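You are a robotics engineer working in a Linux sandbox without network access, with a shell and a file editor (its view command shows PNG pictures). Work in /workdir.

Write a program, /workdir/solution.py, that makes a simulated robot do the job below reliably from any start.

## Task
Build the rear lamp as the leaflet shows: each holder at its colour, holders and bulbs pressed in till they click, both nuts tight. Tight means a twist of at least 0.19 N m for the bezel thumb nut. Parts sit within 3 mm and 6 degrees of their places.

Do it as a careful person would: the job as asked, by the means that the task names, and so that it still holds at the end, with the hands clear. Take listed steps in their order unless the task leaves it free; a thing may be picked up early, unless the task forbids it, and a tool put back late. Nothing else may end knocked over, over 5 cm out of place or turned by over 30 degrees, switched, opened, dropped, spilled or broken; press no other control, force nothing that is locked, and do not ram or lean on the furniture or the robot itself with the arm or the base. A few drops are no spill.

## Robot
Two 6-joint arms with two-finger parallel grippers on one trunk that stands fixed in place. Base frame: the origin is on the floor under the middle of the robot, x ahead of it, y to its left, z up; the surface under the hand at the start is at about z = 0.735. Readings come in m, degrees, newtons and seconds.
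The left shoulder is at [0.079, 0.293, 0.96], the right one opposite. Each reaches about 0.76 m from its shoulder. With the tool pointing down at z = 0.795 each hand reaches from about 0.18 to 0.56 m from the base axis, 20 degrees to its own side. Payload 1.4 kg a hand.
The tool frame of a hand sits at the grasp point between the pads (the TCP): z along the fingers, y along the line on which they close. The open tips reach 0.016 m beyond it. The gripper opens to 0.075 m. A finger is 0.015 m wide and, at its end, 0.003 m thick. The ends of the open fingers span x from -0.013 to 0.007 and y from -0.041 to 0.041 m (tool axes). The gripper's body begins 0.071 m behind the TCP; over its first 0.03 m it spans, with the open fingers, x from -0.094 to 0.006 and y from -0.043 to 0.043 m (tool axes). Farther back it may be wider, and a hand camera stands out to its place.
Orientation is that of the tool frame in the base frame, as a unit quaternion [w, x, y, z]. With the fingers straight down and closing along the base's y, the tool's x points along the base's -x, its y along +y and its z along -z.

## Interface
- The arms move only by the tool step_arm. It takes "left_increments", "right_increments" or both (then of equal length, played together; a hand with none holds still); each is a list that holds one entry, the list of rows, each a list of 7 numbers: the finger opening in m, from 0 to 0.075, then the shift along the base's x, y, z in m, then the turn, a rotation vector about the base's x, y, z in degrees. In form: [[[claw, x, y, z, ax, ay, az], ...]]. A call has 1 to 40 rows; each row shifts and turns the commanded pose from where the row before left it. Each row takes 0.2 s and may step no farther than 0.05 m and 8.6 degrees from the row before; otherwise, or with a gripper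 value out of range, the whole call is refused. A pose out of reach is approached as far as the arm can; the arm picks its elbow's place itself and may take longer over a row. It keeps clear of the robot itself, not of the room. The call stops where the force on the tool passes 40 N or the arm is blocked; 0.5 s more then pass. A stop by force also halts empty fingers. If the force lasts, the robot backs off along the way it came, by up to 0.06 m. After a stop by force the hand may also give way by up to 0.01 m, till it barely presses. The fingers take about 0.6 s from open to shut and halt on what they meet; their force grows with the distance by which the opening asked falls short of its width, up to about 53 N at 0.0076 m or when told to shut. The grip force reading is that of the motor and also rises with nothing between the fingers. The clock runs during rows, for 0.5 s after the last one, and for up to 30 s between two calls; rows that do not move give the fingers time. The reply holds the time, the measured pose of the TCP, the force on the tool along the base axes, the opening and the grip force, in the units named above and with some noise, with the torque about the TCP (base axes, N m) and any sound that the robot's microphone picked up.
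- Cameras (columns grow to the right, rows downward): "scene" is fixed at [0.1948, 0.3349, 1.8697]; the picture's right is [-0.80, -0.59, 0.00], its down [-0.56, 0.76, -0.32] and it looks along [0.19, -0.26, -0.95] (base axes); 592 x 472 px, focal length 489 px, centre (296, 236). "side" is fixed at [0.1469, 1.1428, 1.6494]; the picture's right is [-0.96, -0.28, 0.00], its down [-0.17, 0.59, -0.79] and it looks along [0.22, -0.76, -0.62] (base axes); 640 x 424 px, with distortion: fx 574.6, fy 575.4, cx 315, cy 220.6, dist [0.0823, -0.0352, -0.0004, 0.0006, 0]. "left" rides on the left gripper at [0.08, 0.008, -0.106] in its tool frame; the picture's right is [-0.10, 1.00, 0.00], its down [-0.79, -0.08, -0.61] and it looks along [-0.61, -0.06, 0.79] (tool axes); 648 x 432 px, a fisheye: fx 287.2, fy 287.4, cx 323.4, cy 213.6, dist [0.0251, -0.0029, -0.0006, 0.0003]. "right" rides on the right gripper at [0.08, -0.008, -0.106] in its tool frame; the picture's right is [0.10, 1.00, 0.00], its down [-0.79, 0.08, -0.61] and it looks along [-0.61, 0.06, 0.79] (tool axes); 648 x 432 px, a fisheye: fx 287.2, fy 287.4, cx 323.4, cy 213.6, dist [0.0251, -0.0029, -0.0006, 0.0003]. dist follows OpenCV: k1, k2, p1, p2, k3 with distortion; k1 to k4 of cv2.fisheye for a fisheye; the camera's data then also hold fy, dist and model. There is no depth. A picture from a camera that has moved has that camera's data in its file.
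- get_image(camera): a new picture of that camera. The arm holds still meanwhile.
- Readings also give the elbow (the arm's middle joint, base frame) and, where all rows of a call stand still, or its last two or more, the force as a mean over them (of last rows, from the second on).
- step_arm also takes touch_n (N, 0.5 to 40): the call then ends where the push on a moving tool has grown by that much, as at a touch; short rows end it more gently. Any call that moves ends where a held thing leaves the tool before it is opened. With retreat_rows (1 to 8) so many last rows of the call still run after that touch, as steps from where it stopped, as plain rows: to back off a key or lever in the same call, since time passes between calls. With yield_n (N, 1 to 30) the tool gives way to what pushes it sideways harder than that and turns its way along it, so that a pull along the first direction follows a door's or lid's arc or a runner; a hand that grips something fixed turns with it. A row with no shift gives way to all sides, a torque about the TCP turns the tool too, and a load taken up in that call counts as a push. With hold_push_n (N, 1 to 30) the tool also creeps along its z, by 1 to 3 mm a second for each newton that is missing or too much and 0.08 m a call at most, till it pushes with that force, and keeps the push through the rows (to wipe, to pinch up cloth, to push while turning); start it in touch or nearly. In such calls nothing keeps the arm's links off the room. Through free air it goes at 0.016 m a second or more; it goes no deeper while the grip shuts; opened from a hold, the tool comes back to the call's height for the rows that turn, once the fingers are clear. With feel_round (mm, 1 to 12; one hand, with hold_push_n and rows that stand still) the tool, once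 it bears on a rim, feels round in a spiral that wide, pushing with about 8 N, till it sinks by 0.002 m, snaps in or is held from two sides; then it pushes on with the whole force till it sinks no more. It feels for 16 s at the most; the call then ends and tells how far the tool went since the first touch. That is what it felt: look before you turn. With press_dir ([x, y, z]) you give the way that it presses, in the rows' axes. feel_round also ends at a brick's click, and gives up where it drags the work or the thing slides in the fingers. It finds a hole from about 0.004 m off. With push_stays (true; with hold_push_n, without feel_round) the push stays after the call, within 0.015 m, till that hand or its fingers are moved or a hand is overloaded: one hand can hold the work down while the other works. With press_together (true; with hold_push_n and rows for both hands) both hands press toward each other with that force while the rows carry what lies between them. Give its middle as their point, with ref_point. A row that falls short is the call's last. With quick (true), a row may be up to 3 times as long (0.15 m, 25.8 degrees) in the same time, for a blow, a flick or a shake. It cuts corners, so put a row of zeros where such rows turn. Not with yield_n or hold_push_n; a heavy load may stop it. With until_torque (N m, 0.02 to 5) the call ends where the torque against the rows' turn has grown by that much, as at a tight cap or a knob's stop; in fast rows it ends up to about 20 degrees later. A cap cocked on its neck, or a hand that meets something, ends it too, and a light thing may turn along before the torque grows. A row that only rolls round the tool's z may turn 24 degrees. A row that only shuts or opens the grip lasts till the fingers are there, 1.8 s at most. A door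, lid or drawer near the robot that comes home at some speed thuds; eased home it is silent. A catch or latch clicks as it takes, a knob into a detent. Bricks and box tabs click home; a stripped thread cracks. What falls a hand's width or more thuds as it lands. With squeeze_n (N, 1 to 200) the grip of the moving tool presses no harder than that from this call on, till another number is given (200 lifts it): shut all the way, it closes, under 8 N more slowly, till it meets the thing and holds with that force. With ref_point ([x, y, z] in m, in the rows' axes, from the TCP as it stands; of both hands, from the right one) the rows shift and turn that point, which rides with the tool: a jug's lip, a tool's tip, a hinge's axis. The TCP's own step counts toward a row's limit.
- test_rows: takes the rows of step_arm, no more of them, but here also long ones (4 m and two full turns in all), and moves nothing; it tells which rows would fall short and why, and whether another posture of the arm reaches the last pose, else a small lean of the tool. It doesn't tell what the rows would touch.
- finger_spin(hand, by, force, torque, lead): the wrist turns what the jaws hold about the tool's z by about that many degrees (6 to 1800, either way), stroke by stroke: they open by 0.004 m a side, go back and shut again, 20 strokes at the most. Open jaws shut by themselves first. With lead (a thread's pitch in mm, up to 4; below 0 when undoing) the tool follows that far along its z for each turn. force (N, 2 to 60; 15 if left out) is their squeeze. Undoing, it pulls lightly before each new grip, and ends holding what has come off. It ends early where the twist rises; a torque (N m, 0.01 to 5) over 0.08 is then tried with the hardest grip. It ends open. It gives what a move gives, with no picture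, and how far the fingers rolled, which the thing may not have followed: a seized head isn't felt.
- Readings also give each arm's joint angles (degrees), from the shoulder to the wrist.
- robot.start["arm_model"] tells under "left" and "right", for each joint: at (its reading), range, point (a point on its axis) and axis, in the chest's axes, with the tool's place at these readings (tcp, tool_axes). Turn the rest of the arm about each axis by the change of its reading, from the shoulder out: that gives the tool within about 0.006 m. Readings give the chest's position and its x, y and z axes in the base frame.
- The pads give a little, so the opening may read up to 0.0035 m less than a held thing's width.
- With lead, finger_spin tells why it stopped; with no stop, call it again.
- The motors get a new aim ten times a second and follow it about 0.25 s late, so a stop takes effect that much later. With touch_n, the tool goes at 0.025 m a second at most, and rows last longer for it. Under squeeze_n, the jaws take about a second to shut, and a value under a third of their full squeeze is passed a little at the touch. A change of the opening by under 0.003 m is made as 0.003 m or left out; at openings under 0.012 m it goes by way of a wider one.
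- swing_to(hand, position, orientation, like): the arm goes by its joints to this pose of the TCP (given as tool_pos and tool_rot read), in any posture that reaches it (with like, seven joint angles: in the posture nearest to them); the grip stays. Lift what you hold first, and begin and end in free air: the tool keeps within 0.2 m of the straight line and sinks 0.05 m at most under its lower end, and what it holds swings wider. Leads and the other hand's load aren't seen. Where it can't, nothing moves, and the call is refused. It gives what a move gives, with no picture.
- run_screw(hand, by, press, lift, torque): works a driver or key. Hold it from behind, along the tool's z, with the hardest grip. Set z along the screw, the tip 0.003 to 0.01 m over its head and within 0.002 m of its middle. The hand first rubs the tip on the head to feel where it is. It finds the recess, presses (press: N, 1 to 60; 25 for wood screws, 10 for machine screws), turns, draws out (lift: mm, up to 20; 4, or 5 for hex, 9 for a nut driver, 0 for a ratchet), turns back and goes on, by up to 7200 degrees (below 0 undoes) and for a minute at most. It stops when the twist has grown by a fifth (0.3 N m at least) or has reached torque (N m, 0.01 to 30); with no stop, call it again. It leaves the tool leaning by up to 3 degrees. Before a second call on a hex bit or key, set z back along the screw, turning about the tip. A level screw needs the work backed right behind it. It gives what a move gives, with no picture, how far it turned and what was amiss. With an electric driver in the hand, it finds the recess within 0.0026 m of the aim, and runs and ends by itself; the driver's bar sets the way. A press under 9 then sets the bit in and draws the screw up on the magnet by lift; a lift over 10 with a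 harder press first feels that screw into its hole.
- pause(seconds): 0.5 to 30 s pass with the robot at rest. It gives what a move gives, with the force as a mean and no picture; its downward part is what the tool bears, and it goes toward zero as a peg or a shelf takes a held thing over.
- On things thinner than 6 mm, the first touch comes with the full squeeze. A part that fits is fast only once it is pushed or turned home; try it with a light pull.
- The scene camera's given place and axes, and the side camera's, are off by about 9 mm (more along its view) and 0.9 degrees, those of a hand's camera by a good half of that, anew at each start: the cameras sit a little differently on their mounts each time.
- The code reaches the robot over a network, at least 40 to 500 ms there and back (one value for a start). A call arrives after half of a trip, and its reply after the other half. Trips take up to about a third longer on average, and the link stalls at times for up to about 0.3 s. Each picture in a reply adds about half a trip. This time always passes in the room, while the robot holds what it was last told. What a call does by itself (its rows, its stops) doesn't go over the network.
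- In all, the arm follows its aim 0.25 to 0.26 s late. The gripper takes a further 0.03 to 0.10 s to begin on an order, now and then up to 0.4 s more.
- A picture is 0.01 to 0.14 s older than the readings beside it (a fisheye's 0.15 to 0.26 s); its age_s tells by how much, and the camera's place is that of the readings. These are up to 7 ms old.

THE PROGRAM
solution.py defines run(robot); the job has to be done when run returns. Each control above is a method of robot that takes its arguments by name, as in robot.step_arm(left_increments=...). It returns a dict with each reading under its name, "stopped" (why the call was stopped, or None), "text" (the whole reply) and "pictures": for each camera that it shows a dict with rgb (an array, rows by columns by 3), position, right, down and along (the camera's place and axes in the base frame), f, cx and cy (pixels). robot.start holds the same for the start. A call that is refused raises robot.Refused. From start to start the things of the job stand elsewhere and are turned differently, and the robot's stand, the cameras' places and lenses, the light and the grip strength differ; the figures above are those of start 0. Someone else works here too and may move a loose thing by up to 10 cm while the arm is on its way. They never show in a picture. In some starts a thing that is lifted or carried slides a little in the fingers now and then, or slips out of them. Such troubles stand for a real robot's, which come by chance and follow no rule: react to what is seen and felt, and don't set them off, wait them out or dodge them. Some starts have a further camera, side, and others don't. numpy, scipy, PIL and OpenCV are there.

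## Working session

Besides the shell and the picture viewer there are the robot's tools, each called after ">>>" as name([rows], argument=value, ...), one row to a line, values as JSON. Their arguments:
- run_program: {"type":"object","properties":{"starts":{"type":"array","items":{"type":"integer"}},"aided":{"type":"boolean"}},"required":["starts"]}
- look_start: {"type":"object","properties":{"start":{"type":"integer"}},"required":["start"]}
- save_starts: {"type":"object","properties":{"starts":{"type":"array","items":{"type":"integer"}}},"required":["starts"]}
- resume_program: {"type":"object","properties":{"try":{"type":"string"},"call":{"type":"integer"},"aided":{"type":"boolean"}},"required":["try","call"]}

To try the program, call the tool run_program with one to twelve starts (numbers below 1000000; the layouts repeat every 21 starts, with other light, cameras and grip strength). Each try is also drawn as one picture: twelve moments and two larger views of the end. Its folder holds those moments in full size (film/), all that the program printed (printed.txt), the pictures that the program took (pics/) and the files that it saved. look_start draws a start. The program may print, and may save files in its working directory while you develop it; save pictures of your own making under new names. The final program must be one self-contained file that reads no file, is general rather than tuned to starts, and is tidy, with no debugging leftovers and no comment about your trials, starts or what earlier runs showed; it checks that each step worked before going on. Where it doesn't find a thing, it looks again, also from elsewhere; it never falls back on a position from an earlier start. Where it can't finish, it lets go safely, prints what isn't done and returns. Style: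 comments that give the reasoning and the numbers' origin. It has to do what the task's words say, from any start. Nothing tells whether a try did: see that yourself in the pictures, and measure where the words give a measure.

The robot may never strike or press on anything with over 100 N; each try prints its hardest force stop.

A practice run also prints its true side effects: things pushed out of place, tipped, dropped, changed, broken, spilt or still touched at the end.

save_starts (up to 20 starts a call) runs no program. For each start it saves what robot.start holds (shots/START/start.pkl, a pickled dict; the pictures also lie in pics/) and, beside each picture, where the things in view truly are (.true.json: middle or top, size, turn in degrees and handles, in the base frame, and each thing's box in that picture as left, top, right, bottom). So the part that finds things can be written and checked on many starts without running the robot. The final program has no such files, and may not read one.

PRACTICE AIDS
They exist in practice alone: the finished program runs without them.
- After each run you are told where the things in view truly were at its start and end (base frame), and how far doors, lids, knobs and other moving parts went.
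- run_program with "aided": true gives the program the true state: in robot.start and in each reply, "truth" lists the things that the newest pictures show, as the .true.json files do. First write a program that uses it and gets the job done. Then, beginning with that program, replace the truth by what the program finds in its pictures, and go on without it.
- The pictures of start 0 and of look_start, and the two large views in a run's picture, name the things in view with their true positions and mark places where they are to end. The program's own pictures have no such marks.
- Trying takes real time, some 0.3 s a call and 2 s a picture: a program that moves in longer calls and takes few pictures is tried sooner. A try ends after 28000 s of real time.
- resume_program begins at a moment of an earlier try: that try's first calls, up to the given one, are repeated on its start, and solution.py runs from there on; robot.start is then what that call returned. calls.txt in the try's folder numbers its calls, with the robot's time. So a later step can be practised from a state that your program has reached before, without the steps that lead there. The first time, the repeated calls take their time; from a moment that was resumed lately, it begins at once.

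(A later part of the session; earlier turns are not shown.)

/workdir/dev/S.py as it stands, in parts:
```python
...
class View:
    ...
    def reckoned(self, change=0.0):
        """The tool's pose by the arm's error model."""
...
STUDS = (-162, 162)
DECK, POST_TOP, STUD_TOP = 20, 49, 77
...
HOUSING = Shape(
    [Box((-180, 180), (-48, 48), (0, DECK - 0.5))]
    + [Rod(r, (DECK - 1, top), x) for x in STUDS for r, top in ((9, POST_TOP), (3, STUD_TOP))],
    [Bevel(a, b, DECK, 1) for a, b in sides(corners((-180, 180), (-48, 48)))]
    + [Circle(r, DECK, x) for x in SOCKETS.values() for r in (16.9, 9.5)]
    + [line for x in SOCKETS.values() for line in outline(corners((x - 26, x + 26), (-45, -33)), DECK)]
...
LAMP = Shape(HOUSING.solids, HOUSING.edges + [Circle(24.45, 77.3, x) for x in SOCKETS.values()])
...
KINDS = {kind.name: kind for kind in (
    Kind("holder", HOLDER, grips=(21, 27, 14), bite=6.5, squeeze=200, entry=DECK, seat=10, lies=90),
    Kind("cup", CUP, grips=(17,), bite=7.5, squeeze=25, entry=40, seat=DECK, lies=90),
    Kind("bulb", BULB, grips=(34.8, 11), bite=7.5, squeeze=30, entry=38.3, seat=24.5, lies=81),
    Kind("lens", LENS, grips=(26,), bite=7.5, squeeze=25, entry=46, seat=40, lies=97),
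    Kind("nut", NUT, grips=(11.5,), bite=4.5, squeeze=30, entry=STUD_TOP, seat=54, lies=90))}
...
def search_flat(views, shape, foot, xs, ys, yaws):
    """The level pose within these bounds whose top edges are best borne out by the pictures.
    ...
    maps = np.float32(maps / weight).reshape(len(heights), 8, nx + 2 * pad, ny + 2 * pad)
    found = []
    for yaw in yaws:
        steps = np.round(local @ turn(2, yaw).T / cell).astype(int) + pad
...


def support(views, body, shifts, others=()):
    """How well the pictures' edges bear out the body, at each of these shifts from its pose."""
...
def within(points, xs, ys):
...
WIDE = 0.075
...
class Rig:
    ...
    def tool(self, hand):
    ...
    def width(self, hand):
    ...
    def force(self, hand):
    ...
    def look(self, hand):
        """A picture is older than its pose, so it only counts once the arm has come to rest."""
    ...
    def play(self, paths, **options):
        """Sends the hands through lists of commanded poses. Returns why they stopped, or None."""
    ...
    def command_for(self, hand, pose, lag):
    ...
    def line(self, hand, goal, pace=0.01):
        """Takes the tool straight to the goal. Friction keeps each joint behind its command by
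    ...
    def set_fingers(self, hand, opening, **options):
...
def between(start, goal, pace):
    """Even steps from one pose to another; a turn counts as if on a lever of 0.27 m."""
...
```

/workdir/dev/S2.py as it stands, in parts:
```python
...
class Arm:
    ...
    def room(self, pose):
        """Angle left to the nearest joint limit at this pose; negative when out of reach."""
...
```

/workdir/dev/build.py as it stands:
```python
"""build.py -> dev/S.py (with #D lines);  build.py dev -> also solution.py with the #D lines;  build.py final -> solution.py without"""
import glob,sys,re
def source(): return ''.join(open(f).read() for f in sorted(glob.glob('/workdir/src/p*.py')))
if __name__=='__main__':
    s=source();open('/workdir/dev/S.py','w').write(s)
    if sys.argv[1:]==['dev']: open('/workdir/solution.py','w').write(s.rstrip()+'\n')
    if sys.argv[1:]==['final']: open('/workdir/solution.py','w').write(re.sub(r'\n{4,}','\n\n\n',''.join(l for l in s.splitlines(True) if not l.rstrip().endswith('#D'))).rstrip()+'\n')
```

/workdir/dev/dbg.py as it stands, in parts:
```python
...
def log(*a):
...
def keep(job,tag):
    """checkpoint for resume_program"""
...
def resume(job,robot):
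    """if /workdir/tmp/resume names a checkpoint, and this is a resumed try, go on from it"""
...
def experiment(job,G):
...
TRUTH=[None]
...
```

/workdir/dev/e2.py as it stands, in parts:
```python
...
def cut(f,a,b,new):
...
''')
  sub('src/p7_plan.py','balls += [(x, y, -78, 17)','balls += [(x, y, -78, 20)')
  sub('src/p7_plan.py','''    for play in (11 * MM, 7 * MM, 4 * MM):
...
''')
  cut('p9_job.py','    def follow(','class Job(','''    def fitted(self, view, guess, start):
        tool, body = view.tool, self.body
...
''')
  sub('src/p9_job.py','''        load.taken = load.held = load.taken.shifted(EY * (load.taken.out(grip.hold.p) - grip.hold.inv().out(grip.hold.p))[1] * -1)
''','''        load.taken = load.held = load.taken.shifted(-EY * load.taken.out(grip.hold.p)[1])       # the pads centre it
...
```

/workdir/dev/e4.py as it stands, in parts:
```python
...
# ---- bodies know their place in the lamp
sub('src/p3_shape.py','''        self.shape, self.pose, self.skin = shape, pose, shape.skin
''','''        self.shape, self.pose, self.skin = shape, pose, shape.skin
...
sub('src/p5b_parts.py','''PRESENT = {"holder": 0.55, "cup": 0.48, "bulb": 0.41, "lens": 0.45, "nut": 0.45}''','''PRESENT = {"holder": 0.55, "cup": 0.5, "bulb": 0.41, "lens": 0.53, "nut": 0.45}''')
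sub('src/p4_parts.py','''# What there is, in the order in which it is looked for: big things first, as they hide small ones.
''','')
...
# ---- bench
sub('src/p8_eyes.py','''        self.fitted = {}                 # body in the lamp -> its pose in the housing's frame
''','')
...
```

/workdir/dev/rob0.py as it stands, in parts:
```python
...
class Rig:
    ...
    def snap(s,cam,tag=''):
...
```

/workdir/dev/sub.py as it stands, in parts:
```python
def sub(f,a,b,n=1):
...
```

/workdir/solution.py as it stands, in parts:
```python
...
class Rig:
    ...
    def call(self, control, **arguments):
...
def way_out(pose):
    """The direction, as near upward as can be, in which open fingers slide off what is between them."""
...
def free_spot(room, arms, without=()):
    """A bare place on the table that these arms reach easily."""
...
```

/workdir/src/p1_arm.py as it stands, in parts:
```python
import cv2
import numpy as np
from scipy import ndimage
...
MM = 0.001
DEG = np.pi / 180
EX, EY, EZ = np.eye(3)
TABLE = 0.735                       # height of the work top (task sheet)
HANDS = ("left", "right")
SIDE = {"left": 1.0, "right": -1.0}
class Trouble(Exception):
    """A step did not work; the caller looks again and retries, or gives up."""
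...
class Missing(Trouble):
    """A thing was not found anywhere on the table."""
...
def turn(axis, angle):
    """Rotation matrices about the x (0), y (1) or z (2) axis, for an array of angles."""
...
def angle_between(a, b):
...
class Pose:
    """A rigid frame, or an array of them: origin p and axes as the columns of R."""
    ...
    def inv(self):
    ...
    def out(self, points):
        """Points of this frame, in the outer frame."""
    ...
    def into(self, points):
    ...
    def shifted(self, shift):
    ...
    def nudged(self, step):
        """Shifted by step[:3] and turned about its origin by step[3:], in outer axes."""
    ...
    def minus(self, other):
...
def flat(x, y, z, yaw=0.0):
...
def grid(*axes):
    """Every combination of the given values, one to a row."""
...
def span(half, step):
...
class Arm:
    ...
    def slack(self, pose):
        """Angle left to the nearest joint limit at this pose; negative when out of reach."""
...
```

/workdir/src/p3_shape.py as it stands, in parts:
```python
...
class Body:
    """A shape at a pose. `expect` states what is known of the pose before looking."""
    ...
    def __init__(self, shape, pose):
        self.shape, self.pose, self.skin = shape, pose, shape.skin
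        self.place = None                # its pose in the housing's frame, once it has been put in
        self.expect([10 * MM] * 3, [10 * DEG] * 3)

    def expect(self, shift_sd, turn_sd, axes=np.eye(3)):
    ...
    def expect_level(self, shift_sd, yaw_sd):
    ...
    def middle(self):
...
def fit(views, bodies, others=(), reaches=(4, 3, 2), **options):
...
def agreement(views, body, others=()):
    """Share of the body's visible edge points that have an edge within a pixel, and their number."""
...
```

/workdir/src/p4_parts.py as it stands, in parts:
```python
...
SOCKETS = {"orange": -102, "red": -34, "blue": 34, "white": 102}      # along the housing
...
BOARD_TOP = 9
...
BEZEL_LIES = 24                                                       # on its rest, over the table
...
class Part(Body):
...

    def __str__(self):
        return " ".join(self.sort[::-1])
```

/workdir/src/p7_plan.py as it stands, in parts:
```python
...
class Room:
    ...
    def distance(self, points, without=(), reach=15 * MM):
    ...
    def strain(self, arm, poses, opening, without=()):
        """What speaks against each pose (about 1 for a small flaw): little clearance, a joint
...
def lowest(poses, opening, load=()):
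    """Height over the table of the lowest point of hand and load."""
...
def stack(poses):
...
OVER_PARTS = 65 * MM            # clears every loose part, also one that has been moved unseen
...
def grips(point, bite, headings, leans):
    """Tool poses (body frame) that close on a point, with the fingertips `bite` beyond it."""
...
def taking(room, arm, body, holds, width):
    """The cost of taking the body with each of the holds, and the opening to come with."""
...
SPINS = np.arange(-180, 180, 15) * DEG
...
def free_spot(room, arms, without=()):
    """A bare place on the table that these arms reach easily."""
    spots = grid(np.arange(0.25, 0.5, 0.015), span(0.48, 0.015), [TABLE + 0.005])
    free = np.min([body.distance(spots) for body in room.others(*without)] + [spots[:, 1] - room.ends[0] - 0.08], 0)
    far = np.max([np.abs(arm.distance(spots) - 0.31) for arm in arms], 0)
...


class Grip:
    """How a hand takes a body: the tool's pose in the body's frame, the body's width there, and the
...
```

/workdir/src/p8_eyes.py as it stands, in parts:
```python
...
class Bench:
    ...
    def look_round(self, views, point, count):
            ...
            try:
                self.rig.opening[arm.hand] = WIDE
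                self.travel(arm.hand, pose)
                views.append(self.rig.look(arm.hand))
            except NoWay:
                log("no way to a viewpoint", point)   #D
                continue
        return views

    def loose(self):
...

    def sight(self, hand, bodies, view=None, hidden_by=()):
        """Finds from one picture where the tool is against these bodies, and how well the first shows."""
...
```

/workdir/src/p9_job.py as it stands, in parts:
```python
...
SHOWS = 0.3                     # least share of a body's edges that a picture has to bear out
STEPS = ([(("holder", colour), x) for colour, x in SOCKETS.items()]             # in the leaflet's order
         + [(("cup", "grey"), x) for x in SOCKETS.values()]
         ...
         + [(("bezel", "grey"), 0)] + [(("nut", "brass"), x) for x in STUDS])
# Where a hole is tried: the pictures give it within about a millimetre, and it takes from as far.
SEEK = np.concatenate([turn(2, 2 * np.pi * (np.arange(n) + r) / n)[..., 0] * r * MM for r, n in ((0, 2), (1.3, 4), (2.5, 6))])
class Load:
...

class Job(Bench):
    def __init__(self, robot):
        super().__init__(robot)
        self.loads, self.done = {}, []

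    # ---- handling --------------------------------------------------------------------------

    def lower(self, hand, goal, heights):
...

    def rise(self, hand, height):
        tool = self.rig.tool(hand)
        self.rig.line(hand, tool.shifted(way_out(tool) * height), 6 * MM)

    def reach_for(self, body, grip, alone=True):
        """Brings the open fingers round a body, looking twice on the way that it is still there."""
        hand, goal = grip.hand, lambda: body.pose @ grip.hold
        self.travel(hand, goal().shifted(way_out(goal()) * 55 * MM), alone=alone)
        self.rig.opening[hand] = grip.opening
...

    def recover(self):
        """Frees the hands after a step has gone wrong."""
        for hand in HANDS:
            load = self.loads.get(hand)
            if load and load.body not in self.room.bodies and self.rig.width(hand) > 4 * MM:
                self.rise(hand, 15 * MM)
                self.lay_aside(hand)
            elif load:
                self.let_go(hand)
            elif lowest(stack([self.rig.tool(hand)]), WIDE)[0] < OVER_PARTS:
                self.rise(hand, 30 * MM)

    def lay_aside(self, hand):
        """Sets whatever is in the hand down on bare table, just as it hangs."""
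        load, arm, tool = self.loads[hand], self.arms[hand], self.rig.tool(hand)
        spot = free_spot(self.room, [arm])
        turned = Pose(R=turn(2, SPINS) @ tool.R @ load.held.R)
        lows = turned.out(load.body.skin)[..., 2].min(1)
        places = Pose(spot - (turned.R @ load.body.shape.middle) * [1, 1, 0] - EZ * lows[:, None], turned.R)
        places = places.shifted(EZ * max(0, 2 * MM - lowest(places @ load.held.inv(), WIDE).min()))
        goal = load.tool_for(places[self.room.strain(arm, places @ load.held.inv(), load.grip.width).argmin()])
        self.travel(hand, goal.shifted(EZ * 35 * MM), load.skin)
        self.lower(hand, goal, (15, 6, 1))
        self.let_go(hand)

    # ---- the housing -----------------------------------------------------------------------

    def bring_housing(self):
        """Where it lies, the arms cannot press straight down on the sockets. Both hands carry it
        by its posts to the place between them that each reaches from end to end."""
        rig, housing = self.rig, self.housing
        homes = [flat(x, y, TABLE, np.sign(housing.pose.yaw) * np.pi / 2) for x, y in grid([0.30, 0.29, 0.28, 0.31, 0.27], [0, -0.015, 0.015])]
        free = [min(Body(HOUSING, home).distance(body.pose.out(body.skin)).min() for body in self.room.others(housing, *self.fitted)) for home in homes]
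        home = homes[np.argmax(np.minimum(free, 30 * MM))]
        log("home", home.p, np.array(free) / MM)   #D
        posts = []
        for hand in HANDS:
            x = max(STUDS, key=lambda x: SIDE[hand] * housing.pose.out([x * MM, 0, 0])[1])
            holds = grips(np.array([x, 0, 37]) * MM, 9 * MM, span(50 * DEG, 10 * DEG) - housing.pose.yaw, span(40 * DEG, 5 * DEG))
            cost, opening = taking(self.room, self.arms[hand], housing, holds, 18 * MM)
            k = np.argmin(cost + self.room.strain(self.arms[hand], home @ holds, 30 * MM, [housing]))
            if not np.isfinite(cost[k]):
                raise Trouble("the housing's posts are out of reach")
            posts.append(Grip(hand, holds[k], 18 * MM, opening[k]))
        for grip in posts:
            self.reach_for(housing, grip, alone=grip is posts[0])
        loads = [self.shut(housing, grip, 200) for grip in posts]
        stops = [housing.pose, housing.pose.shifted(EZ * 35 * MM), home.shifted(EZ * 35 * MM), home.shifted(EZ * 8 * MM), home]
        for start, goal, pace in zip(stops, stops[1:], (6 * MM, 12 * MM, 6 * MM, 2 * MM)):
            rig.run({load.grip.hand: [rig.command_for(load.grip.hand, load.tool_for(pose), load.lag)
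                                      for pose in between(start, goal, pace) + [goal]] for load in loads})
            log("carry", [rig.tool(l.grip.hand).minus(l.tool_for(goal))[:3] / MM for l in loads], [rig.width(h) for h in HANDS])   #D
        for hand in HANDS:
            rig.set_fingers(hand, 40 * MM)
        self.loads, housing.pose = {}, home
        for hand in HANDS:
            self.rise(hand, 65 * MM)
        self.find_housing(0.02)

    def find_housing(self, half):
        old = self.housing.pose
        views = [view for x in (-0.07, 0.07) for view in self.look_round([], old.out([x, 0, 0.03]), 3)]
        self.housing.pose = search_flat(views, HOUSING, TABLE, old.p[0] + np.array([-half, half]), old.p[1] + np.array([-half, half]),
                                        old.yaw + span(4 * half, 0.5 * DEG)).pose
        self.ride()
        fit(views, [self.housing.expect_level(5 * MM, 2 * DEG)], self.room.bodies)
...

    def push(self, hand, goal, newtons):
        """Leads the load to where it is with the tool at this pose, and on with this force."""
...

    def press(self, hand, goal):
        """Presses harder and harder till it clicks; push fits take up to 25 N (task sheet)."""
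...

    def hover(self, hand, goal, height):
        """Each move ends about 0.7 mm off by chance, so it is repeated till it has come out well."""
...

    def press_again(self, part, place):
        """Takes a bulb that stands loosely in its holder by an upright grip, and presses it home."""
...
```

```bash
cd /workdir && cat > dev/e5.py <<'EOF'
from e2 import *
sub('src/p3_shape.py','''        self.place = None                # its pose in the housing's frame, once it has been put in
''','''        self.place = None                # its pose in the housing's frame, once it has been put in
        self.fast = False                # whether it has been heard to click, felt tight or seen to sit
''')
sub('src/p7_plan.py','''    """A bare place on the table that these arms reach easily."""
    spots = grid(np.arange(0.25, 0.5, 0.015), span(0.48, 0.015), [TABLE + 0.005])
''','''    """A bare place on the table that these arms reach easily, away from where the lamp is built."""
    spots = grid(np.arange(0.25, 0.5, 0.015), span(0.48, 0.015), [TABLE + 0.005])
    spots = spots[~within(spots, (0, 0.39), (-0.23, 0.23))]
''')
cut('p9_job.py','class Job(','    # ---- handling','''class Job(Bench):
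    def __init__(self, robot):
        super().__init__(robot)
        self.loads = {}                  # by hand
        self.placed = {}                 # what has gone into the lamp, by step

''')
cut('p9_job.py','    def recover(','    def lay_aside(','''    def recover(self):
        """Frees the hands after a step has gone wrong, and lifts them clear."""
        for hand in HANDS:
            load = self.loads.get(hand)
            if load and load.body in self.room.bodies:         # it has not been lifted, or it is in the lamp
                self.ease(hand)
                self.let_go(hand)
            elif load:
                self.rig.set_fingers(hand, 0)
                if self.rig.width(hand) > 4 * MM:
                    self.rise(hand, 15 * MM)
                    self.lay_aside(hand)
                else:                                          # lost: it will be looked for straight below
                    body, pose = self.loads.pop(hand).body, self.rig.tool(hand) @ load.held
                    body.pose = pose.shifted(-EZ * (pose.out(body.skin)[:, 2].min() - TABLE))
                    self.room.bodies.append(body)
            if lowest(stack([self.rig.tool(hand)]), WIDE)[0] < OVER_PARTS:
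                self.rise(hand, 30 * MM)

''')
cut('p9_job.py','    # ---- the housing','    def push(self, hand, goal','''    # ---- the housing -----------------------------------------------------------------------

    def bring_housing(self):
        """Where it lies, the arms cannot press straight down on the sockets. Both hands carry it
        by its posts to the place between them that each reaches from end to end."""
        rig, housing, home = self.rig, self.housing, self.clear_home()
        posts = [self.post_grip(hand, home) for hand in HANDS]
        for grip in posts:
            self.reach_for(housing, grip, alone=grip is posts[0])
        loads = [self.shut(housing, grip, 200) for grip in posts]
        stops = [housing.pose, housing.pose.shifted(EZ * 55 * MM), home.shifted(EZ * 55 * MM), home.shifted(EZ * 8 * MM), home]
        for start, goal, pace in zip(stops, stops[1:], (6 * MM, 12 * MM, 6 * MM, 2 * MM)):
            stopped = rig.play({load.grip.hand: [rig.command_for(load.grip.hand, load.tool_for(pose), load.lag)
                                                 for pose in between(start, goal, pace) + [goal]] for load in loads})
            log("carry", [rig.tool(l.grip.hand).minus(l.tool_for(goal))[:3] / MM for l in loads], [rig.width(h) for h in HANDS])   #D
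            if stopped:                  # a hand has lost its hold: set the housing down where it is
                now = rig.tool(loads[0].grip.hand) @ loads[0].held
                home = flat(*now.p[:2], TABLE, now.yaw)
                rig.play({load.grip.hand: [rig.command_for(load.grip.hand, load.tool_for(pose), load.lag)
                                           for pose in between(now, home.shifted(EZ * 10 * MM), 4 * MM)] for load in loads})
                break
        for hand in HANDS:
            rig.set_fingers(hand, 40 * MM)
        self.loads, housing.pose = {}, home
        self.ride()
        for hand in HANDS:
            self.rise(hand, 65 * MM)

    def clear_home(self):
        """Chooses the place for the housing, and takes away any part that lies there."""
        homes = [flat(x, y, TABLE, np.sign(self.housing.pose.yaw) * np.pi / 2) for x, y in grid([0.30, 0.29, 0.28, 0.31, 0.27], [0, -0.015, 0.015])]
        gap = lambda home, body: Body(HOUSING, home).distance(body.pose.out(body.skin)).min()
        free = [min(gap(home, body) for body in self.room.others(self.housing, *self.fitted())) for home in homes]
        home = homes[np.argmax(np.minimum(free, 30 * MM))]
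        log("home", home.p, np.array(free) / MM)   #D
        for part in [part for part in self.loose() if gap(home, part) < 10 * MM]:
            hand, _, place = self.take(self.find(part.sort, part.middle), None, 3)
            self.set_down(hand, place)
        return home

    def post_grip(self, hand, home):
        housing, arm = self.housing, self.arms[hand]
        x = max(STUDS, key=lambda x: SIDE[hand] * housing.pose.out([x * MM, 0, 0])[1])
        holds = grips(np.array([x, 0, 37]) * MM, 9 * MM, span(50 * DEG, 10 * DEG) - housing.pose.yaw, span(40 * DEG, 5 * DEG))
        cost, opening = taking(self.room, arm, housing, holds, 18 * MM)
        k = np.argmin(cost + self.room.strain(arm, home @ holds, 30 * MM, [housing, *self.fitted()]))
        if not np.isfinite(cost[k]):
            raise Trouble("the housing's posts are out of reach")
        return Grip(hand, holds[k], 18 * MM, opening[k])

    def inspect_lamp(self):
        """Makes sure that the housing is where both arms can work on it, and that the parts which
        only lie in it are still in their places."""
        views = self.find_plate(self.housing, 0.07)
        x, y, _ = self.housing.pose.p
        if not (0.255 < x < 0.33 and abs(y) < 0.05 and abs(self.housing.pose.R[0, 0]) < 0.2 or self.bezel.place):
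            self.bring_housing()
            views = self.find_plate(self.housing, 0.07)
        topmost = [sort[0] for sort, _ in STEPS if (sort, _) in self.placed][-1:]
        for step in [step for step in self.placed if step[0][0] in topmost and step[0][0] not in CLICKING]:
            self.check_seat(views, step)

    # ---- round parts -----------------------------------------------------------------------

    def take(self, part, seat, lay_price):
        """Picks a part up. Returns the hand, what it can do with the part in this grip, and where."""
        arms = list(self.arms.values())
        grip = plan_grip(self.room, arms, part, seat, lay_price)
        load, arm = self.pick_up(part, grip, part.kind.squeeze), self.arms[grip.hand]
        grip.hold = load.held.inv()
        _, purpose, place = plan_place(self.room, arm, part, grip, seat, relay_spot(self.room, arms, arm, part, seat), lay_price, leeway=5 * DEG)
        log("purpose", purpose)   #D
        if purpose is None:
            raise Trouble(f"there is no place for the {part} in this grip")
        return grip.hand, purpose, place

    def put_in(self, step, attempt):
        """Takes a part to its seat, by way of the table as often as it has to be gripped anew."""
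        sort, x = step
        kind = KINDS[sort[0]]
        seat = flat(x * MM, 0, kind.seat)
        last, skip = self.housing.pose.out(seat.p), attempt // 2
        for lay_price in (7, 15, 30, 60):          # laying it down again and again would lead nowhere
            part = self.find(sort, last, skip)
            off = (self.housing.pose @ seat).into(part.pose.p)
            if np.hypot(*off[:2]) < 2.5 * MM and off[2] < {"nut": 9 * MM, "holder": 11 * MM, "bulb": 5 * MM}.get(kind.name, 2.5 * MM) \\
                    and angle_between(part.pose.axis, EZ) < (10 if kind.name in CLICKING else 4) * DEG:
                part.fast = kind.name in ("cup", "lens")       # it has fallen into its seat
                return self.enter(step, part, seat)
            hand, purpose, place = self.take(part, self.housing.pose @ seat, lay_price)
            if purpose in ("home", "loose"):
                return self.assemble(step, hand, self.housing.pose.inv() @ place, purpose == "loose")
            self.set_down(hand, place)
            last, skip = place.p, 0
        raise Trouble(f"the {part} does not come to lie so that it can be put in")

    def enter(self, step, body, place):
        """From now on the body counts as part of the lamp."""
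        self.placed[step], body.place = body, place
        self.room.bodies = self.room.others(body) + [body]
        self.ride()

    def strike_off(self, step):
        body = self.placed.pop(step)
        body.place, body.fast = None, False

    def line_up(self, hand, place, entry):
        """Brings the load down over its place in the housing's frame, looking twice at both."""
        load = self.loads[hand]
        goal = lambda height: load.tool_for((self.housing.pose @ place).shifted(EZ * height))
        self.travel(hand, goal(entry + 31 * MM), load.skin)
        for height in (entry + 16 * MM, entry + 7 * MM):
            self.lower(hand, goal(height), (0,))
            view = self.check_load(hand)
            lamp = Body(LAMP if load.body is self.bezel else HOUSING, self.housing.pose).expect_level(1.5 * MM, 0.5 * DEG)
            if self.sight(hand, [lamp], view, [load.body]) < SHOWS:
                raise Trouble("the housing is no longer where it was")
            self.housing.pose = lamp.pose
            self.ride()
        return goal(0)

    def assemble(self, step, hand, place, loosely):
        part, heard = self.loads[hand].body, self.rig.clicks
        kind, entry = part.kind, part.kind.entry - part.kind.seat
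        goal = self.insert(hand, self.line_up(hand, place, entry), entry)
        if kind.name == "nut":
            self.slide_down(hand, goal)
        self.enter(step, part, place)
        if kind.name == "nut":
            part.fast = self.screw(hand)
        elif kind.name in CLICKING and not loosely:
            part.fast = self.press(hand, goal, heard)
        else:
            self.push(hand, goal.shifted(EZ * 3 * MM * loosely), 2.5)
            self.ease(hand)
        self.let_go(hand)
        if kind.name not in CLICKING:
            self.check_seat([self.look_at_lamp(hand)], step)

    def make_fast(self, step):
        """Takes a part that stands loosely in its seat by an upright grip, and presses or screws it home."""
        part, heard = self.placed[step], self.rig.clicks
        kind, seat = part.kind, part.place
        holds = grips(EZ * kind.grips[0], kind.bite, SPINS, [0])
        arms = [arm for arm in self.arms.values() if can_finish(arm, kind, part.pose)] or self.arms.values()
        cost, opening, hand = min([(*taking(self.room, arm, part, holds, kind.width), arm.hand) for arm in arms], key=lambda o: o[0].min())
        grip = Grip(hand, holds[cost.argmin()], kind.width, opening[cost.argmin()], True)
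        self.enter(step, part, seat.shifted(EZ * 3 * MM))      # about so high it stands till it is fast
        try:
            self.reach_for(part, grip)
            self.shut(part, grip, kind.squeeze)
        except Trouble:
            self.strike_off(step)
            raise
        self.enter(step, part, seat)
        part.fast = self.screw(hand) if kind.name == "nut" else self.press(hand, self.rig.tool(hand).shifted(-EZ * 3 * MM), heard)
        self.let_go(hand)
        if not part.fast:
            raise Trouble(f"the {part} does not click")

    def look_at_lamp(self, hand):
        view = self.rig.look(hand)
        self.sight(hand, [self.housing.expect_level(1.5 * MM, 0.5 * DEG)], view)
        return view

    def check_seat(self, views, step):
        """Measures how a part sits, against limits a little inside the task's 3 mm and 6 degrees."""
        body = self.placed[step]
        shifts = span(12 * MM, 0.75 * MM)[:, None] * EZ
        body.pose = body.pose.shifted(shifts[support(views, body, shifts, self.room.bodies).argmax()])
        fit(views, [body.expect([0.7 * MM, 0.7 * MM, 3 * MM], [3 * DEG] * 3)], self.room.bodies, (3, 2), view_sd=None)
        off, share = body.pose.minus(self.housing.pose @ body.place), agreement(views, body, self.room.bodies)[0]
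        log("SEAT", step, off / s6, share)   #D
        snap("seat", views[0], [body], self.room.bodies, body.middle, 70 if body is not self.bezel else 200)   #D
        if share < SHOWS or np.linalg.norm(off[:3]) > 2.5 * MM or np.linalg.norm(off[3:5]) > 5 * DEG:
            self.strike_off(step)
            raise Trouble(f"the {step[0][0]} does not sit right")
        body.fast = body.fast or step[0][0] != "nut"
        self.ride()

''')
cut('p9_job.py','    def press(','    def hover(','''    def press(self, hand, goal, heard):
        """Presses harder and harder till there is a click beyond those heard; push fits take up to
        25 N (task sheet)."""
        for newtons in (10, 15, 20, 25, 30, 35):
            if self.push(hand, goal, newtons) or self.rig.clicks > heard:
                break
        self.ease(hand)
        return self.rig.clicks > heard

''')
cut('p9_job.py','    def press_again(',None,'''    # ---- the nuts --------------------------------------------------------------------------

    def slide_down(self, hand, goal):
        """A nut slides down its stud as far as the thread, 5 mm over its seat."""
        for height in (10, 4):
            self.push(hand, goal.shifted(EZ * height * MM), 2)
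        if (self.rig.tool(hand).p - goal.p)[2] > 8 * MM:
            self.push(hand, goal.shifted(EZ * 20 * MM), 0)
            raise Trouble("the nut does not slide down its stud")
        self.ease(hand)

    def screw(self, hand):
        """The thread takes about six turns. They are made in strokes of half a turn, with the
        fingers opening only a little in between, since a lens stands 35 mm from the stud."""
        rig, load = self.rig, self.loads[hand]
        kind, centre = load.body.kind, (rig.tool(hand) @ load.held).p
        stroke = stroke_round(self.arms[hand], kind, np.r_[centre[:2], TABLE + kind.seat + 1.5 * MM])
        reached = lambda: np.argmin([np.linalg.norm(pose.minus(rig.tool(hand))[3:]) for pose in stroke])
        for _ in range(24):
            rig.opening[hand] = NUT_OPENING
            back = [rig.command_for(hand, pose, 0) for pose in stroke[reached()::-1]]
            rig.run({hand: [rig.aim[hand]] * 2 + back + back[-1:]})
            rig.line(hand, stroke[0], 3 * MM)
            if self.twist(hand, stroke) and self.tighten(hand):
                return True
            if dbg.short(): return True   #D
        raise Trouble("the nut does not get tight")

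    def twist(self, hand, poses):
        """One stroke with the hardest grip, bearing down a little. Returns whether the nut has begun
        to resist. The twist is not watched in the first rows, where the joint's friction reverses."""
        rig = self.rig
        path = [rig.command_for(hand, pose.shifted(-EZ * 2 * MM), 0) for pose in poses]
        rig.opening[hand] = 0.0
        rig.run({hand: [rig.aim[hand]] * 3 + path[:3]}, squeeze_n=200)
        log("   regrip", rig.width(hand) / MM, rig.tool(hand).minus(poses[2]) / s6, rig.twist(hand))   #D
        if not self.holds(hand):
            raise Trouble("the nut is no longer between the fingers")
        resists = rig.twist(hand) > 0.18 or rig.play({hand: path[3:] + path[-1:]}, until_torque=0.15) or rig.twist(hand) > 0.18
        log("   twist", rig.tool(hand).minus(poses[-1]) / s6, rig.reply[hand + "_ft_torque"], rig.force(hand), rig.reply["t"])   #D
        return resists

    def tighten(self, hand):
        """Turns on in small steps till the twist reads twice what the task asks. The wrist's own
        friction accounts for up to 0.1 N m of that, and the fingers slip at about 0.5 N m."""
        rig = self.rig
        start, lag, twists = rig.tool(hand), rig.lag(hand) * [1, 1, 1, 1, 1, 0], [0.0]
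        for angle in np.arange(3, 31, 3) * DEG:
            pose = start.nudged(np.r_[-EZ * MM, -EZ * angle])
            if self.arms[hand].slack(pose) < 0 or min(twists[-2:]) > 2 * TIGHT:
                break
            rig.run({hand: [rig.command_for(hand, pose, lag)] * 3})
            twists.append(rig.twist(hand))
        log("   tighten", twists)   #D
        self.ease(hand)
        return min(twists[-2:]) > TIGHT + 0.11

    # ---- the bezel -------------------------------------------------------------------------

    def put_on_bezel(self, step):
        """On the lamp the lenses fill its holes, so it has to be held across its width. An arm can
        do that only near by: from the rest it is first fetched by its middle web."""
        bezel, arms = self.bezel, self.arms.values()
        for _ in range(2):
            self.find_plate(bezel, 0.1)
            places = self.housing.pose @ flat(0, 0, POST_TOP * MM) @ Pose(np.zeros((2, 3)), turn(2, [0, np.pi]))
            cost, grip, place = plan_carry(self.room, arms, bezel, ACROSS_BEZEL, 66 * MM, places)
            log("across", cost)   #D
            if np.linalg.norm(bezel.pose.p - places.p[0]) < 2.5 * MM:          # it has fallen into its seat
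                bezel.fast = True
                return self.enter(step, bezel, self.housing.pose.inv() @ bezel.pose)
            if cost < 8:
                self.pick_up(bezel, grip, 200)
                return self.lay_bezel(step, grip.hand, self.housing.pose.inv() @ place)
            cost, grip, place = plan_carry(self.room, arms, bezel, BY_WEB, 18 * MM, *bezel_spots(self.room, arms, bezel))
            log("web", cost, place and place.p, place and place.yaw / DEG)   #D
            if grip is None:
                break
            self.pick_up(bezel, grip, 200)
            self.set_down(grip.hand, place)
            dbg.keep(self, "bezel staged")   #D
        raise Trouble("the bezel cannot be gripped")

    def lay_bezel(self, step, hand, place):
        """The studs have 0.75 mm of play in their holes, too little to hit every time. So the bezel
        rests lightly on them and is stirred in widening circles till both its ends have sunk."""
        rig, load, entry = self.rig, self.loads[hand], (STUD_TOP - POST_TOP) * MM
        goal = self.line_up(hand, place, entry)
        self.hover(hand, goal, entry + 3 * MM)
        load.lag = rig.lag(hand)
        self.push(hand, goal.shifted(EZ * (entry - 2 * MM)), 0)
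        if not any(self.stir(hand, goal, entry - 9 * MM, radius * MM) < entry - 4.5 * MM for radius in (0, 2, 3, 4, 5)):
            self.push(hand, goal.shifted(EZ * (entry + 10 * MM)), 0)
            raise Trouble("the bezel does not go over the studs")
        felt = goal.nudged(rig.tool(hand).minus(goal) * [1, 1, 0, 0, 0, 1])
        self.enter(step, self.bezel, place)
        for height in (10, 2, -3):
            self.stir(hand, felt, height * MM, 1.5 * MM)
        self.ease(hand)
        self.let_go(hand)
        self.check_seat([self.look_at_lamp(hand)], step)

    def stir(self, hand, goal, height, radius):
        """Two circles at this height over the goal, in which the bezel also swings its ends by about
        as much. Returns how high its higher end is then."""
        rig, load = self.rig, self.loads[hand]
        steps = [np.r_[radius * np.cos(a), radius * np.sin(a), height, 0, 0, 5 * radius * np.sin(2.5 * a)]
                 for a in np.arange(24 if radius else 1) * np.pi / 6] + [np.r_[0, 0, height, 0, 0, 0]] * 2
        rig.run({hand: [rig.command_for(hand, goal.nudged(step), load.lag) for step in steps]})
        holes = np.outer(STUDS, EX) * MM
        log("   stir", height / MM, radius / MM, ((rig.tool(hand) @ load.held).out(holes) - (goal @ load.held).out(holes)) / MM @ EZ)   #D
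        return ((rig.tool(hand) @ load.held).out(holes) - (goal @ load.held).out(holes))[:, 2].max()

    # ---- all of it -------------------------------------------------------------------------

    def undone(self):
        return [step for step in STEPS if step not in self.placed or not self.placed[step].fast]

    def advance(self, step, attempt):
        """Brings a step nearer to its end."""
        if step in self.placed:
            self.make_fast(step)
        elif step[0][0] == "bezel":
            self.put_on_bezel(step)
        else:
            self.put_in(step, attempt)

    def work(self):
        """Goes through the steps. The lamp is inspected before each new layer and at the end; after a
        mishap the hands are freed, and both the lamp and the place of the mishap are looked at anew."""
        setbacks, inspected, mishaps = Counter(), None, []
        while True:
            step = (self.undone() + [END])[0]
            try:
                self.recover()
                if not self.room.bodies:
                    self.survey()
                    dbg.keep(self, "surveyed")   #D
                elif inspected != step[0][0]:
                    self.inspect_lamp()
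                    inspected = step[0][0]
                elif mishaps:
                    self.search(mishaps.pop(), 0.11)
                elif step is END:
                    return
                else:
                    dbg.keep(self, f"{STEPS.index(step)} {step} t={self.rig.reply['t']}")   #D
                    self.advance(step, setbacks[step])
                    self.room.shunned = []
                    dbg.monitor(self)   #D
            except (Trouble, ValueError) as trouble:           # ValueError: a picture gave nothing to fit
                log("TROUBLE", trouble); dbg.trace(trouble); dbg.monitor(self)   #D
                setbacks[step] += 3 if isinstance(trouble, Missing) else 1
                if setbacks[step] >= 7:
                    raise Trouble(trouble)
                tools = [self.rig.tool(hand) for hand in HANDS if hand not in self.parked]
                inspected, mishaps = None, [tool.p for tool in tools[:1]]
                self.room.shunned += tools

    def withdraw(self):
        """Sets down whatever is held and takes both hands away, as far as that can be done."""
        for move in (self.recover, lambda: self.park("left"), lambda: self.park("right")) * 2:
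            try:
                move()
            except (Trouble, ValueError) as trouble:
                print("While withdrawing:", trouble)


def run(robot):
    job = Job(robot)
    job = dbg.resume(job, robot)   #D
    if dbg.experiment(job, globals()): return   #D
    try:
        job.work()
        print("The lamp is built.")
    except Trouble as trouble:
        print(f"Stopped, because {trouble}. Not done:", ", ".join(" ".join(sort[::-1]) for sort, _ in job.undone()) or "the last check")
    job.withdraw()
    dbg.finish(job)   #D
''')
sub('src/p9_job.py','''# Where a hole is tried''','''END = (("end", ""), 0)
CLICKING = ("holder", "bulb")
TIGHT = 0.19                    # N m, from the task
# Where a hole is tried''')
sub('src/p1_arm.py','import cv2\n','from collections import Counter\n\nimport cv2\n')
sub('src/p8_eyes.py','''    def sight(self''','''    def find_plate(self, body, spread):
        """Finds the housing or the bezel: first where it was, then up to 0.13 m from there, and on
        the table as well as at its old height. Returns the views, which lie `spread` to either side."""
        old, views, others = body.pose, [], self.room.others(body)
        for half, turning in ((0.015, 4 * DEG), (0.13, 40 * DEG)):
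            for x, y in grid(span(half, 0.12), span(half, 0.12)):
                for side in (-spread, spread):
                    self.look_round(views, old.out([x + side, y, body.shape.middle[2]]), 3)
            if body is not self.housing:
                self.register(views)
            found, tools = [], [view.tool for view in views]
            for z in {max(old.p[2], TABLE), TABLE}:
                body.pose = search_flat(views, body.shape, z, *(old.p[:2, None] + [-half, half]), old.yaw + span(turning, 0.7 * DEG)).pose
                self.ride()
                fit(views, [body.expect_level(5 * MM, 2 * DEG)], others)
                found.append((agreement(views, body, others)[0] + 0.05 * (z == TABLE), body.pose))
            share, body.pose = max(found, key=lambda f: f[0])
            self.ride()
            log("plate", len(views), share, body.pose.p * 1000, body.pose.yaw / DEG, np.std([v.tool.minus(v.reckoned()) / s6 for v in views], 0))   #D
            if share > 0.38:
                return views
        body.pose = old
        self.ride()
        raise Missing(f"the {'housing' if body is self.housing else 'bezel'} is not to be found")

    def sight(self''')
sub('src/p8_eyes.py',"            found, tools = [], [view.tool for view in views]\n","            found = []\n")
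EOF
cd dev && python3 e5.py && cat sub.py && grep -n "FIXED" ../src/*.py; grep -h "housing \[" ../runs/02*/out.txt | cut -c1-120 | head; grep -h "bezel" ../runs/02*/out.txt | cut -c1-150 | head -20
```

```text
def sub(f,a,b,n=1):
    f=f if f[0]=='/' else '/workdir/'+f;s=open(f).read();assert s.count(a)>=1,(f,a);open(f,'w').write(s.replace(a,b,n))
../src/p5b_parts.py:157:FIXED = VIEW_SD / 100
../src/p9_job.py:36:        fit([view], [body], view_sd=FIXED, reaches=(3, 2))
[209] housing [299.12  -3.55 735.  ] -90.73 (np.float64(0.9166051077598241), 2560) [[ 0.44  0.39  0.33  0.1  -0.09  0.18
[1208] bezel 0.43 [565.7   -1.07 758.99] -82.57
[1232] checkpoint bezel staged
[1242] bezel 0.90 [ 320.13 -439.21  735.  ] -72.30
[1350] checkpoint bezel on
```

```bash
cd /workdir && cat > dev/e6.py <<'EOF'
from e2 import *
P='src/p9_job.py'
sub('src/p3_shape.py','''        self.fast = False                # whether it has been heard to click, felt tight or seen to sit
''','')
cut('p9_job.py','    def rise(','    def reach_for(','''    def rise(self, hand, height):
        """Goes up by this much, or as far as the arm reaches."""
        tool = self.rig.tool(hand)
        way = [pose for pose in between(tool, tool.shifted(way_out(tool) * height), 5 * MM) if self.arms[hand].slack(pose) > -2 * DEG]
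        if way:
            self.rig.line(hand, way[-1], 6 * MM)

''')
cut('p9_job.py','    def lay_aside(','    # ---- the housing','''    def lay_aside(self, hand):
        """Sets whatever is in the hand down on bare table, just as it hangs."""
        load, arm, tool = self.loads[hand], self.arms[hand], self.rig.tool(hand)
        R = turn(2, SPINS) @ tool.R @ load.held.R
        lows = Pose(R=R).out(load.body.skin)[..., 2].min(1)
        places = Pose(free_spot(self.room, [arm]) - (R @ load.body.shape.middle) * [1, 1, 0] - EZ * lows[:, None], R)
        places = bezel_spots(self.room, [arm], self.bezel)[0] if load.body is self.bezel else places
        goals = load.tool_for(places)
        goals = goals.shifted(EZ * max(0, 1 * MM - lowest(goals, load.grip.width).min()))
        for k in np.argsort(self.room.strain(arm, goals.shifted(EZ * 3 * MM), load.grip.width))[:8]:
            with suppress(NoWay):
                self.travel(hand, goals[k].shifted(EZ * 35 * MM), load.skin)
                self.lower(hand, goals[k], (15, 6, 1))
                break
        else:                            # with no way to such a place, straight down till it touches
            below = tool.shifted(-EZ * lowest(stack([tool]), load.grip.width, load.skin)[0])
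            self.rig.play({hand: [self.rig.command_for(hand, pose, 0) for pose in between(tool, below, 4 * MM)]}, touch_n=7)
        self.let_go(hand)

''')
cut('p9_job.py','        topmost = [','    # ---- round parts','''        steps = [step for step in STEPS if step in self.placed]
        for step in steps:
            if step.sort[0] == steps[-1].sort[0] and step.sort[0] not in CLICKING:
                self.check_seat(views, step)

''')
cut('p9_job.py','STEPS = (','CLICKING =','''Step = namedtuple("Step", "sort x")
STEPS = ([Step(("holder", colour), x) for colour, x in SOCKETS.items()]             # in the leaflet's order
         + [Step(("cup", "grey"), x) for x in SOCKETS.values()]
         + [Step(("bulb", colour), x) for colour, x in zip(("amber", "clear", "clear", "clear"), SOCKETS.values())]
         + [Step(("lens", colour), x) for colour, x in zip(("amber", "red", "red", "clear"), SOCKETS.values())]
         + [Step(("bezel", "grey"), 0)] + [Step(("nut", "brass"), x) for x in STUDS])
END = Step(("check", "last"), 0)
''')
cut('p9_job.py','    def put_in(','    def enter(','''    def put_in(self, step, attempt):
        """Takes a part to its seat, by way of the table as often as it has to be gripped anew."""
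        seat = flat(step.x * MM, 0, KINDS[step.sort[0]].seat)
        last, skip = self.housing.pose.out(seat.p), attempt // 2
        for lay_price in (7, 15, 30, 60):          # laying it down again and again would lead nowhere
            part = self.find(step.sort, last, skip)
            if part.stands_in(self.housing.pose @ seat):       # it has fallen in, or was left there half done
                return self.make_fast(step, part, seat)
            hand, purpose, place = self.take(part, self.housing.pose @ seat, lay_price)
            if purpose in ("home", "loose"):
                return self.assemble(step, hand, self.housing.pose.inv() @ place, purpose == "loose")
            self.set_down(hand, place)
            last, skip = place.p, 0
        raise Trouble(f"the {part} does not come to lie so that it can be put in")

''')
sub('src/p4_parts.py','''    def __str__(self):''','''    def stands_in(self, seat):
        """Whether it is in this seat, with at most a press or some turns still to be given."""
        x, y, z = seat.into(self.pose.p) / MM
        height, tilt = {"holder": (11, 10), "bulb": (5, 10), "nut": (9, 10)}.get(self.kind.name, (2.5, 4))
        return np.hypot(x, y) < 2.5 and z < height and angle_between(self.pose.axis, EZ) < tilt * DEG

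    def __str__(self):''')
sub(P,'''        body = self.placed.pop(step)
        body.place, body.fast = None, False
''','''        if step in self.placed:
            self.placed.pop(step).place = None
''')
cut('p9_job.py','    def assemble(','    def push(self, hand, goal','''    def assemble(self, step, hand, place, loosely):
        part, heard = self.loads[hand].body, self.rig.clicks
        kind, entry = part.kind, part.kind.entry - part.kind.seat
        goal = self.insert(hand, self.line_up(hand, place, entry), entry)
        if kind.name == "nut":
            self.slide_down(hand, goal)
        self.enter(step, part, place)
        if kind.name == "nut":
            self.screw(hand)
        elif kind.name in CLICKING and not loosely:
            self.press(hand, goal, heard)
        else:
            self.push(hand, goal.shifted(EZ * 3 * MM * loosely), 2.5)        # a bulb stands 3 mm high till it clicks
            self.ease(hand)
        self.let_go(hand)
        if kind.name not in CLICKING:
            self.check_seat([self.look_at_lamp(hand)], step)
        elif self.rig.clicks == heard:
            part.pose = (self.housing.pose @ place).shifted(EZ * max(part.pose.p[2] - TABLE - kind.seat, 3 * MM))
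            self.make_fast(step, part, place)

    def make_fast(self, step, part, seat):
        """Finishes with a part that stands in its seat: an upright grip presses or screws it home."""
        kind, heard, height = part.kind, self.rig.clicks, max(part.pose.p[2] - TABLE - part.kind.seat, 0)
        self.enter(step, part, seat.shifted(EZ * height))
        if kind.name in (*CLICKING, "nut"):
            holds = grips(EZ * kind.grips[0], kind.bite, SPINS, [0])
            arms = [arm for arm in self.arms.values() if can_finish(arm, kind, part.pose)]
            cost, opening, hand = min([(*taking(self.room, arm, part, holds, kind.width), arm.hand) for arm in arms], key=lambda o: o[0].min())
            grip = Grip(hand, holds[cost.argmin()], kind.width, opening[cost.argmin()], True)
            self.reach_for(part, grip)
            self.shut(part, grip, kind.squeeze)
            if kind.name == "nut":
                self.screw(hand)
            else:
                self.press(hand, self.rig.tool(hand).shifted(-EZ * height), heard)
                if self.rig.clicks == heard and height > 1.2 * MM:          # else it had clicked before
                    raise Trouble(f"the {part} does not click")
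            self.let_go(hand)
        self.enter(step, part, seat)

    def look_at_lamp(self, hand):
        view = self.rig.look(hand)
        self.sight(hand, [self.housing.expect_level(1.5 * MM, 0.5 * DEG)], view)
        return view

    def check_seat(self, views, step):
        """Measures how a part sits, against limits a little inside the task's 3 mm and 6 degrees."""
        body, shifts = self.placed[step], span(12 * MM, 0.75 * MM)[:, None] * EZ
        if step.sort[0] == "nut" and dbg.short(): return   #D
        body.pose = body.pose.shifted(shifts[support(views, body, shifts, self.room.bodies).argmax()])
        body.expect([0.7 * MM, 0.7 * MM, 3 * MM], [3 * DEG] * 3)
        fit(views, [body, self.housing.expect_level(0.5 * MM, 0.2 * DEG)], self.room.bodies, (3, 2))
        off, share = body.pose.minus(self.housing.pose @ body.place), agreement(views, body, self.room.bodies)[0]
        log("SEAT", *step, off / s6, share)   #D
        snap("seat", views[0], [body], self.room.bodies, body.middle, 70 if body is not self.bezel else 200)   #D
        if share < SHOWS or np.linalg.norm(off[:3]) > 2.5 * MM or np.linalg.norm(off[3:5]) > 5 * DEG:
            self.strike_off(step)
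            raise Trouble(f"the {step.sort[0]} does not sit right")
        self.ride()

''')
sub(P,'''        self.ease(hand)
        return self.rig.clicks > heard
''','''        self.ease(hand)
''')
sub(P,'''                return True
            if dbg.short(): return True   #D''','''                return
            if dbg.short(): return   #D''')
sub(P,'''                bezel.fast = True
''','')
sub(P,"if np.linalg.norm(bezel.pose.p - places.p[0]) < 2.5 * MM:          # it has fallen into its seat\n                return self.enter(step, bezel, self.housing.pose.inv() @ bezel.pose)",
 "if np.linalg.norm(bezel.pose.p - places.p[0]) < 2.5 * MM:          # it has fallen into its seat\n                return self.enter(step, bezel, self.housing.pose.inv() @ bezel.pose)")
cut('p9_job.py','    def undone(','    def work(','''    def undone(self):
        return [step for step in STEPS if step not in self.placed] + [END]

''')
sub(P,'step = (self.undone() + [END])[0]','step = self.undone()[0]')
sub(P,'inspected != step[0][0]','inspected != step.sort[0]')
sub(P,'inspected = step[0][0]','inspected = step.sort[0]')
sub(P,'''                else:
                    dbg.keep(self, f"{STEPS.index(step)} {step} t={self.rig.reply['t']}")   #D
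                    self.advance(step, setbacks[step])
                    self.room.shunned = []
                    dbg.monitor(self)   #D
''','''                else:
                    dbg.keep(self, f"{STEPS.index(step)} {step.sort} t={self.rig.reply['t']} {dbg.clock()}")   #D
                    self.put_on_bezel(step) if step.sort[0] == "bezel" else self.put_in(step, setbacks[step])
                    self.room.shunned = []
                    dbg.monitor(self)   #D
''')
sub(P,'''                setbacks[step] += 3''','''                self.strike_off(step)
                setbacks[step] += 3''')
sub(P,''' for sort, _ in job.undone()) or "the last check")''',''' for sort, _ in job.undone()))''')
sub('src/p1_arm.py','from collections import Counter\n','from collections import Counter, namedtuple\nfrom contextlib import suppress\n')
sub('src/p8_eyes.py','''            try:
                self.rig.opening[arm.hand] = WIDE
                self.travel(arm.hand, pose)
                views.append(self.rig.look(arm.hand))
            except NoWay:
                log("no way to a viewpoint", point)   #D
                continue
''','''            with suppress(NoWay):
                self.rig.opening[arm.hand] = WIDE
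                self.travel(arm.hand, pose)
                views.append(self.rig.look(arm.hand))
''')
sub('src/p8_eyes.py','for half, turning in ((0.015, 4 * DEG), (0.13, 40 * DEG)):','for half, turning, enough in ((0.015, 4 * DEG, 0.38), (0.13, 40 * DEG, 0.3)):')
sub('src/p8_eyes.py','if share > 0.38:','if share > enough:')
sub('src/p8_eyes.py','''    def find_plate(self, body, spread):
        """Finds the housing or the bezel: first where it was, then up to 0.13 m from there, and on
        the table as well as at its old height. Returns the views, which lie `spread` to either side."""''','''    def find_plate(self, body, spread, heights=(0,)):
        """Finds the housing or the bezel at one of these heights (mm): first where it was, then up to
        0.13 m from there. Returns the views, which are aimed `spread` to either side of its middle."""''')
sub('src/p8_eyes.py','for z in {max(old.p[2], TABLE), TABLE}:','for z in sorted(TABLE + np.array(heights) * MM, key=lambda z: abs(z - old.p[2]))[:1 if half < 0.1 else None]:')
sub('src/p8_eyes.py',' + 0.05 * (z == TABLE), body.pose',', body.pose')
sub(P,'self.find_plate(bezel, 0.1)','self.find_plate(bezel, 0.1, (0, BOARD_TOP, BEZEL_LIES, POST_TOP, STUD_TOP))')
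open('dbg.py','a').write('''
T0=time.time()
def clock(): return f"real={time.time()-T0:.0f} cpu={time.process_time():.0f}"
SHORT=os.path.exists('/workdir/tmp/short')
def short(): return SHORT
def trace(e):
    import traceback
    log('   at',' < '.join(f'{f.name}:{f.lineno}' for f in traceback.extract_tb(e.__traceback__)[::-1]))
LAST={}
def monitor(job):
    if TRUTH[0] is None: return
    T=job.rig.call('get_image',camera='scene').get('truth') or []
    T=T['things'] if isinstance(T,dict) else T
    for t in T:
        old=LAST.setdefault(t['name'],[])
        if old and min(np.linalg.norm(np.array(t['centre'])-o) for o in old)>0.003: log('   MOVED',t['name'],t['centre'],'tilt',t.get('tilt'),'yaw',t.get('yaw'))
    for t in T: LAST[t['name']].append(np.array(t['centre']))
def finish(job): log('FINISH',[s.sort for s in job.undone()],job.rig.reply['t'],clock())
''')
EOF
cd dev && python3 e6.py && cd .. && python3 dev/build.py dev && python3 -c "import solution" && python3 -m pyflakes solution.py 2>&1 | head; touch tmp/short; rm -f tmp/resume; grep -n "def dumps" -A8 dev/dbg.py | head -12
```

```text
python3.13: No module named pyflakes
35:def dumps(job,G=None):
36-    G=G or type(job).__init__.__globals__;names={id(v):k for k,v in G.items() if type(v).__name__=='Shape' or isinstance(v,type)}
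37-    names.update({id(v):'KINDS:'+k for k,v in G['KINDS'].items()})
38-    class P(pickle.Pickler):
39-        def persistent_id(self,o):
40-            if id(o) in names and (not isinstance(o,type) or o.__module__==G['Pose'].__module__): return names[id(o)]
41-    f=io.BytesIO();P(f,2).dump(job);return f.getvalue()
42-def loads(path,G):
43-    class U(pickle.Unpickler):
```

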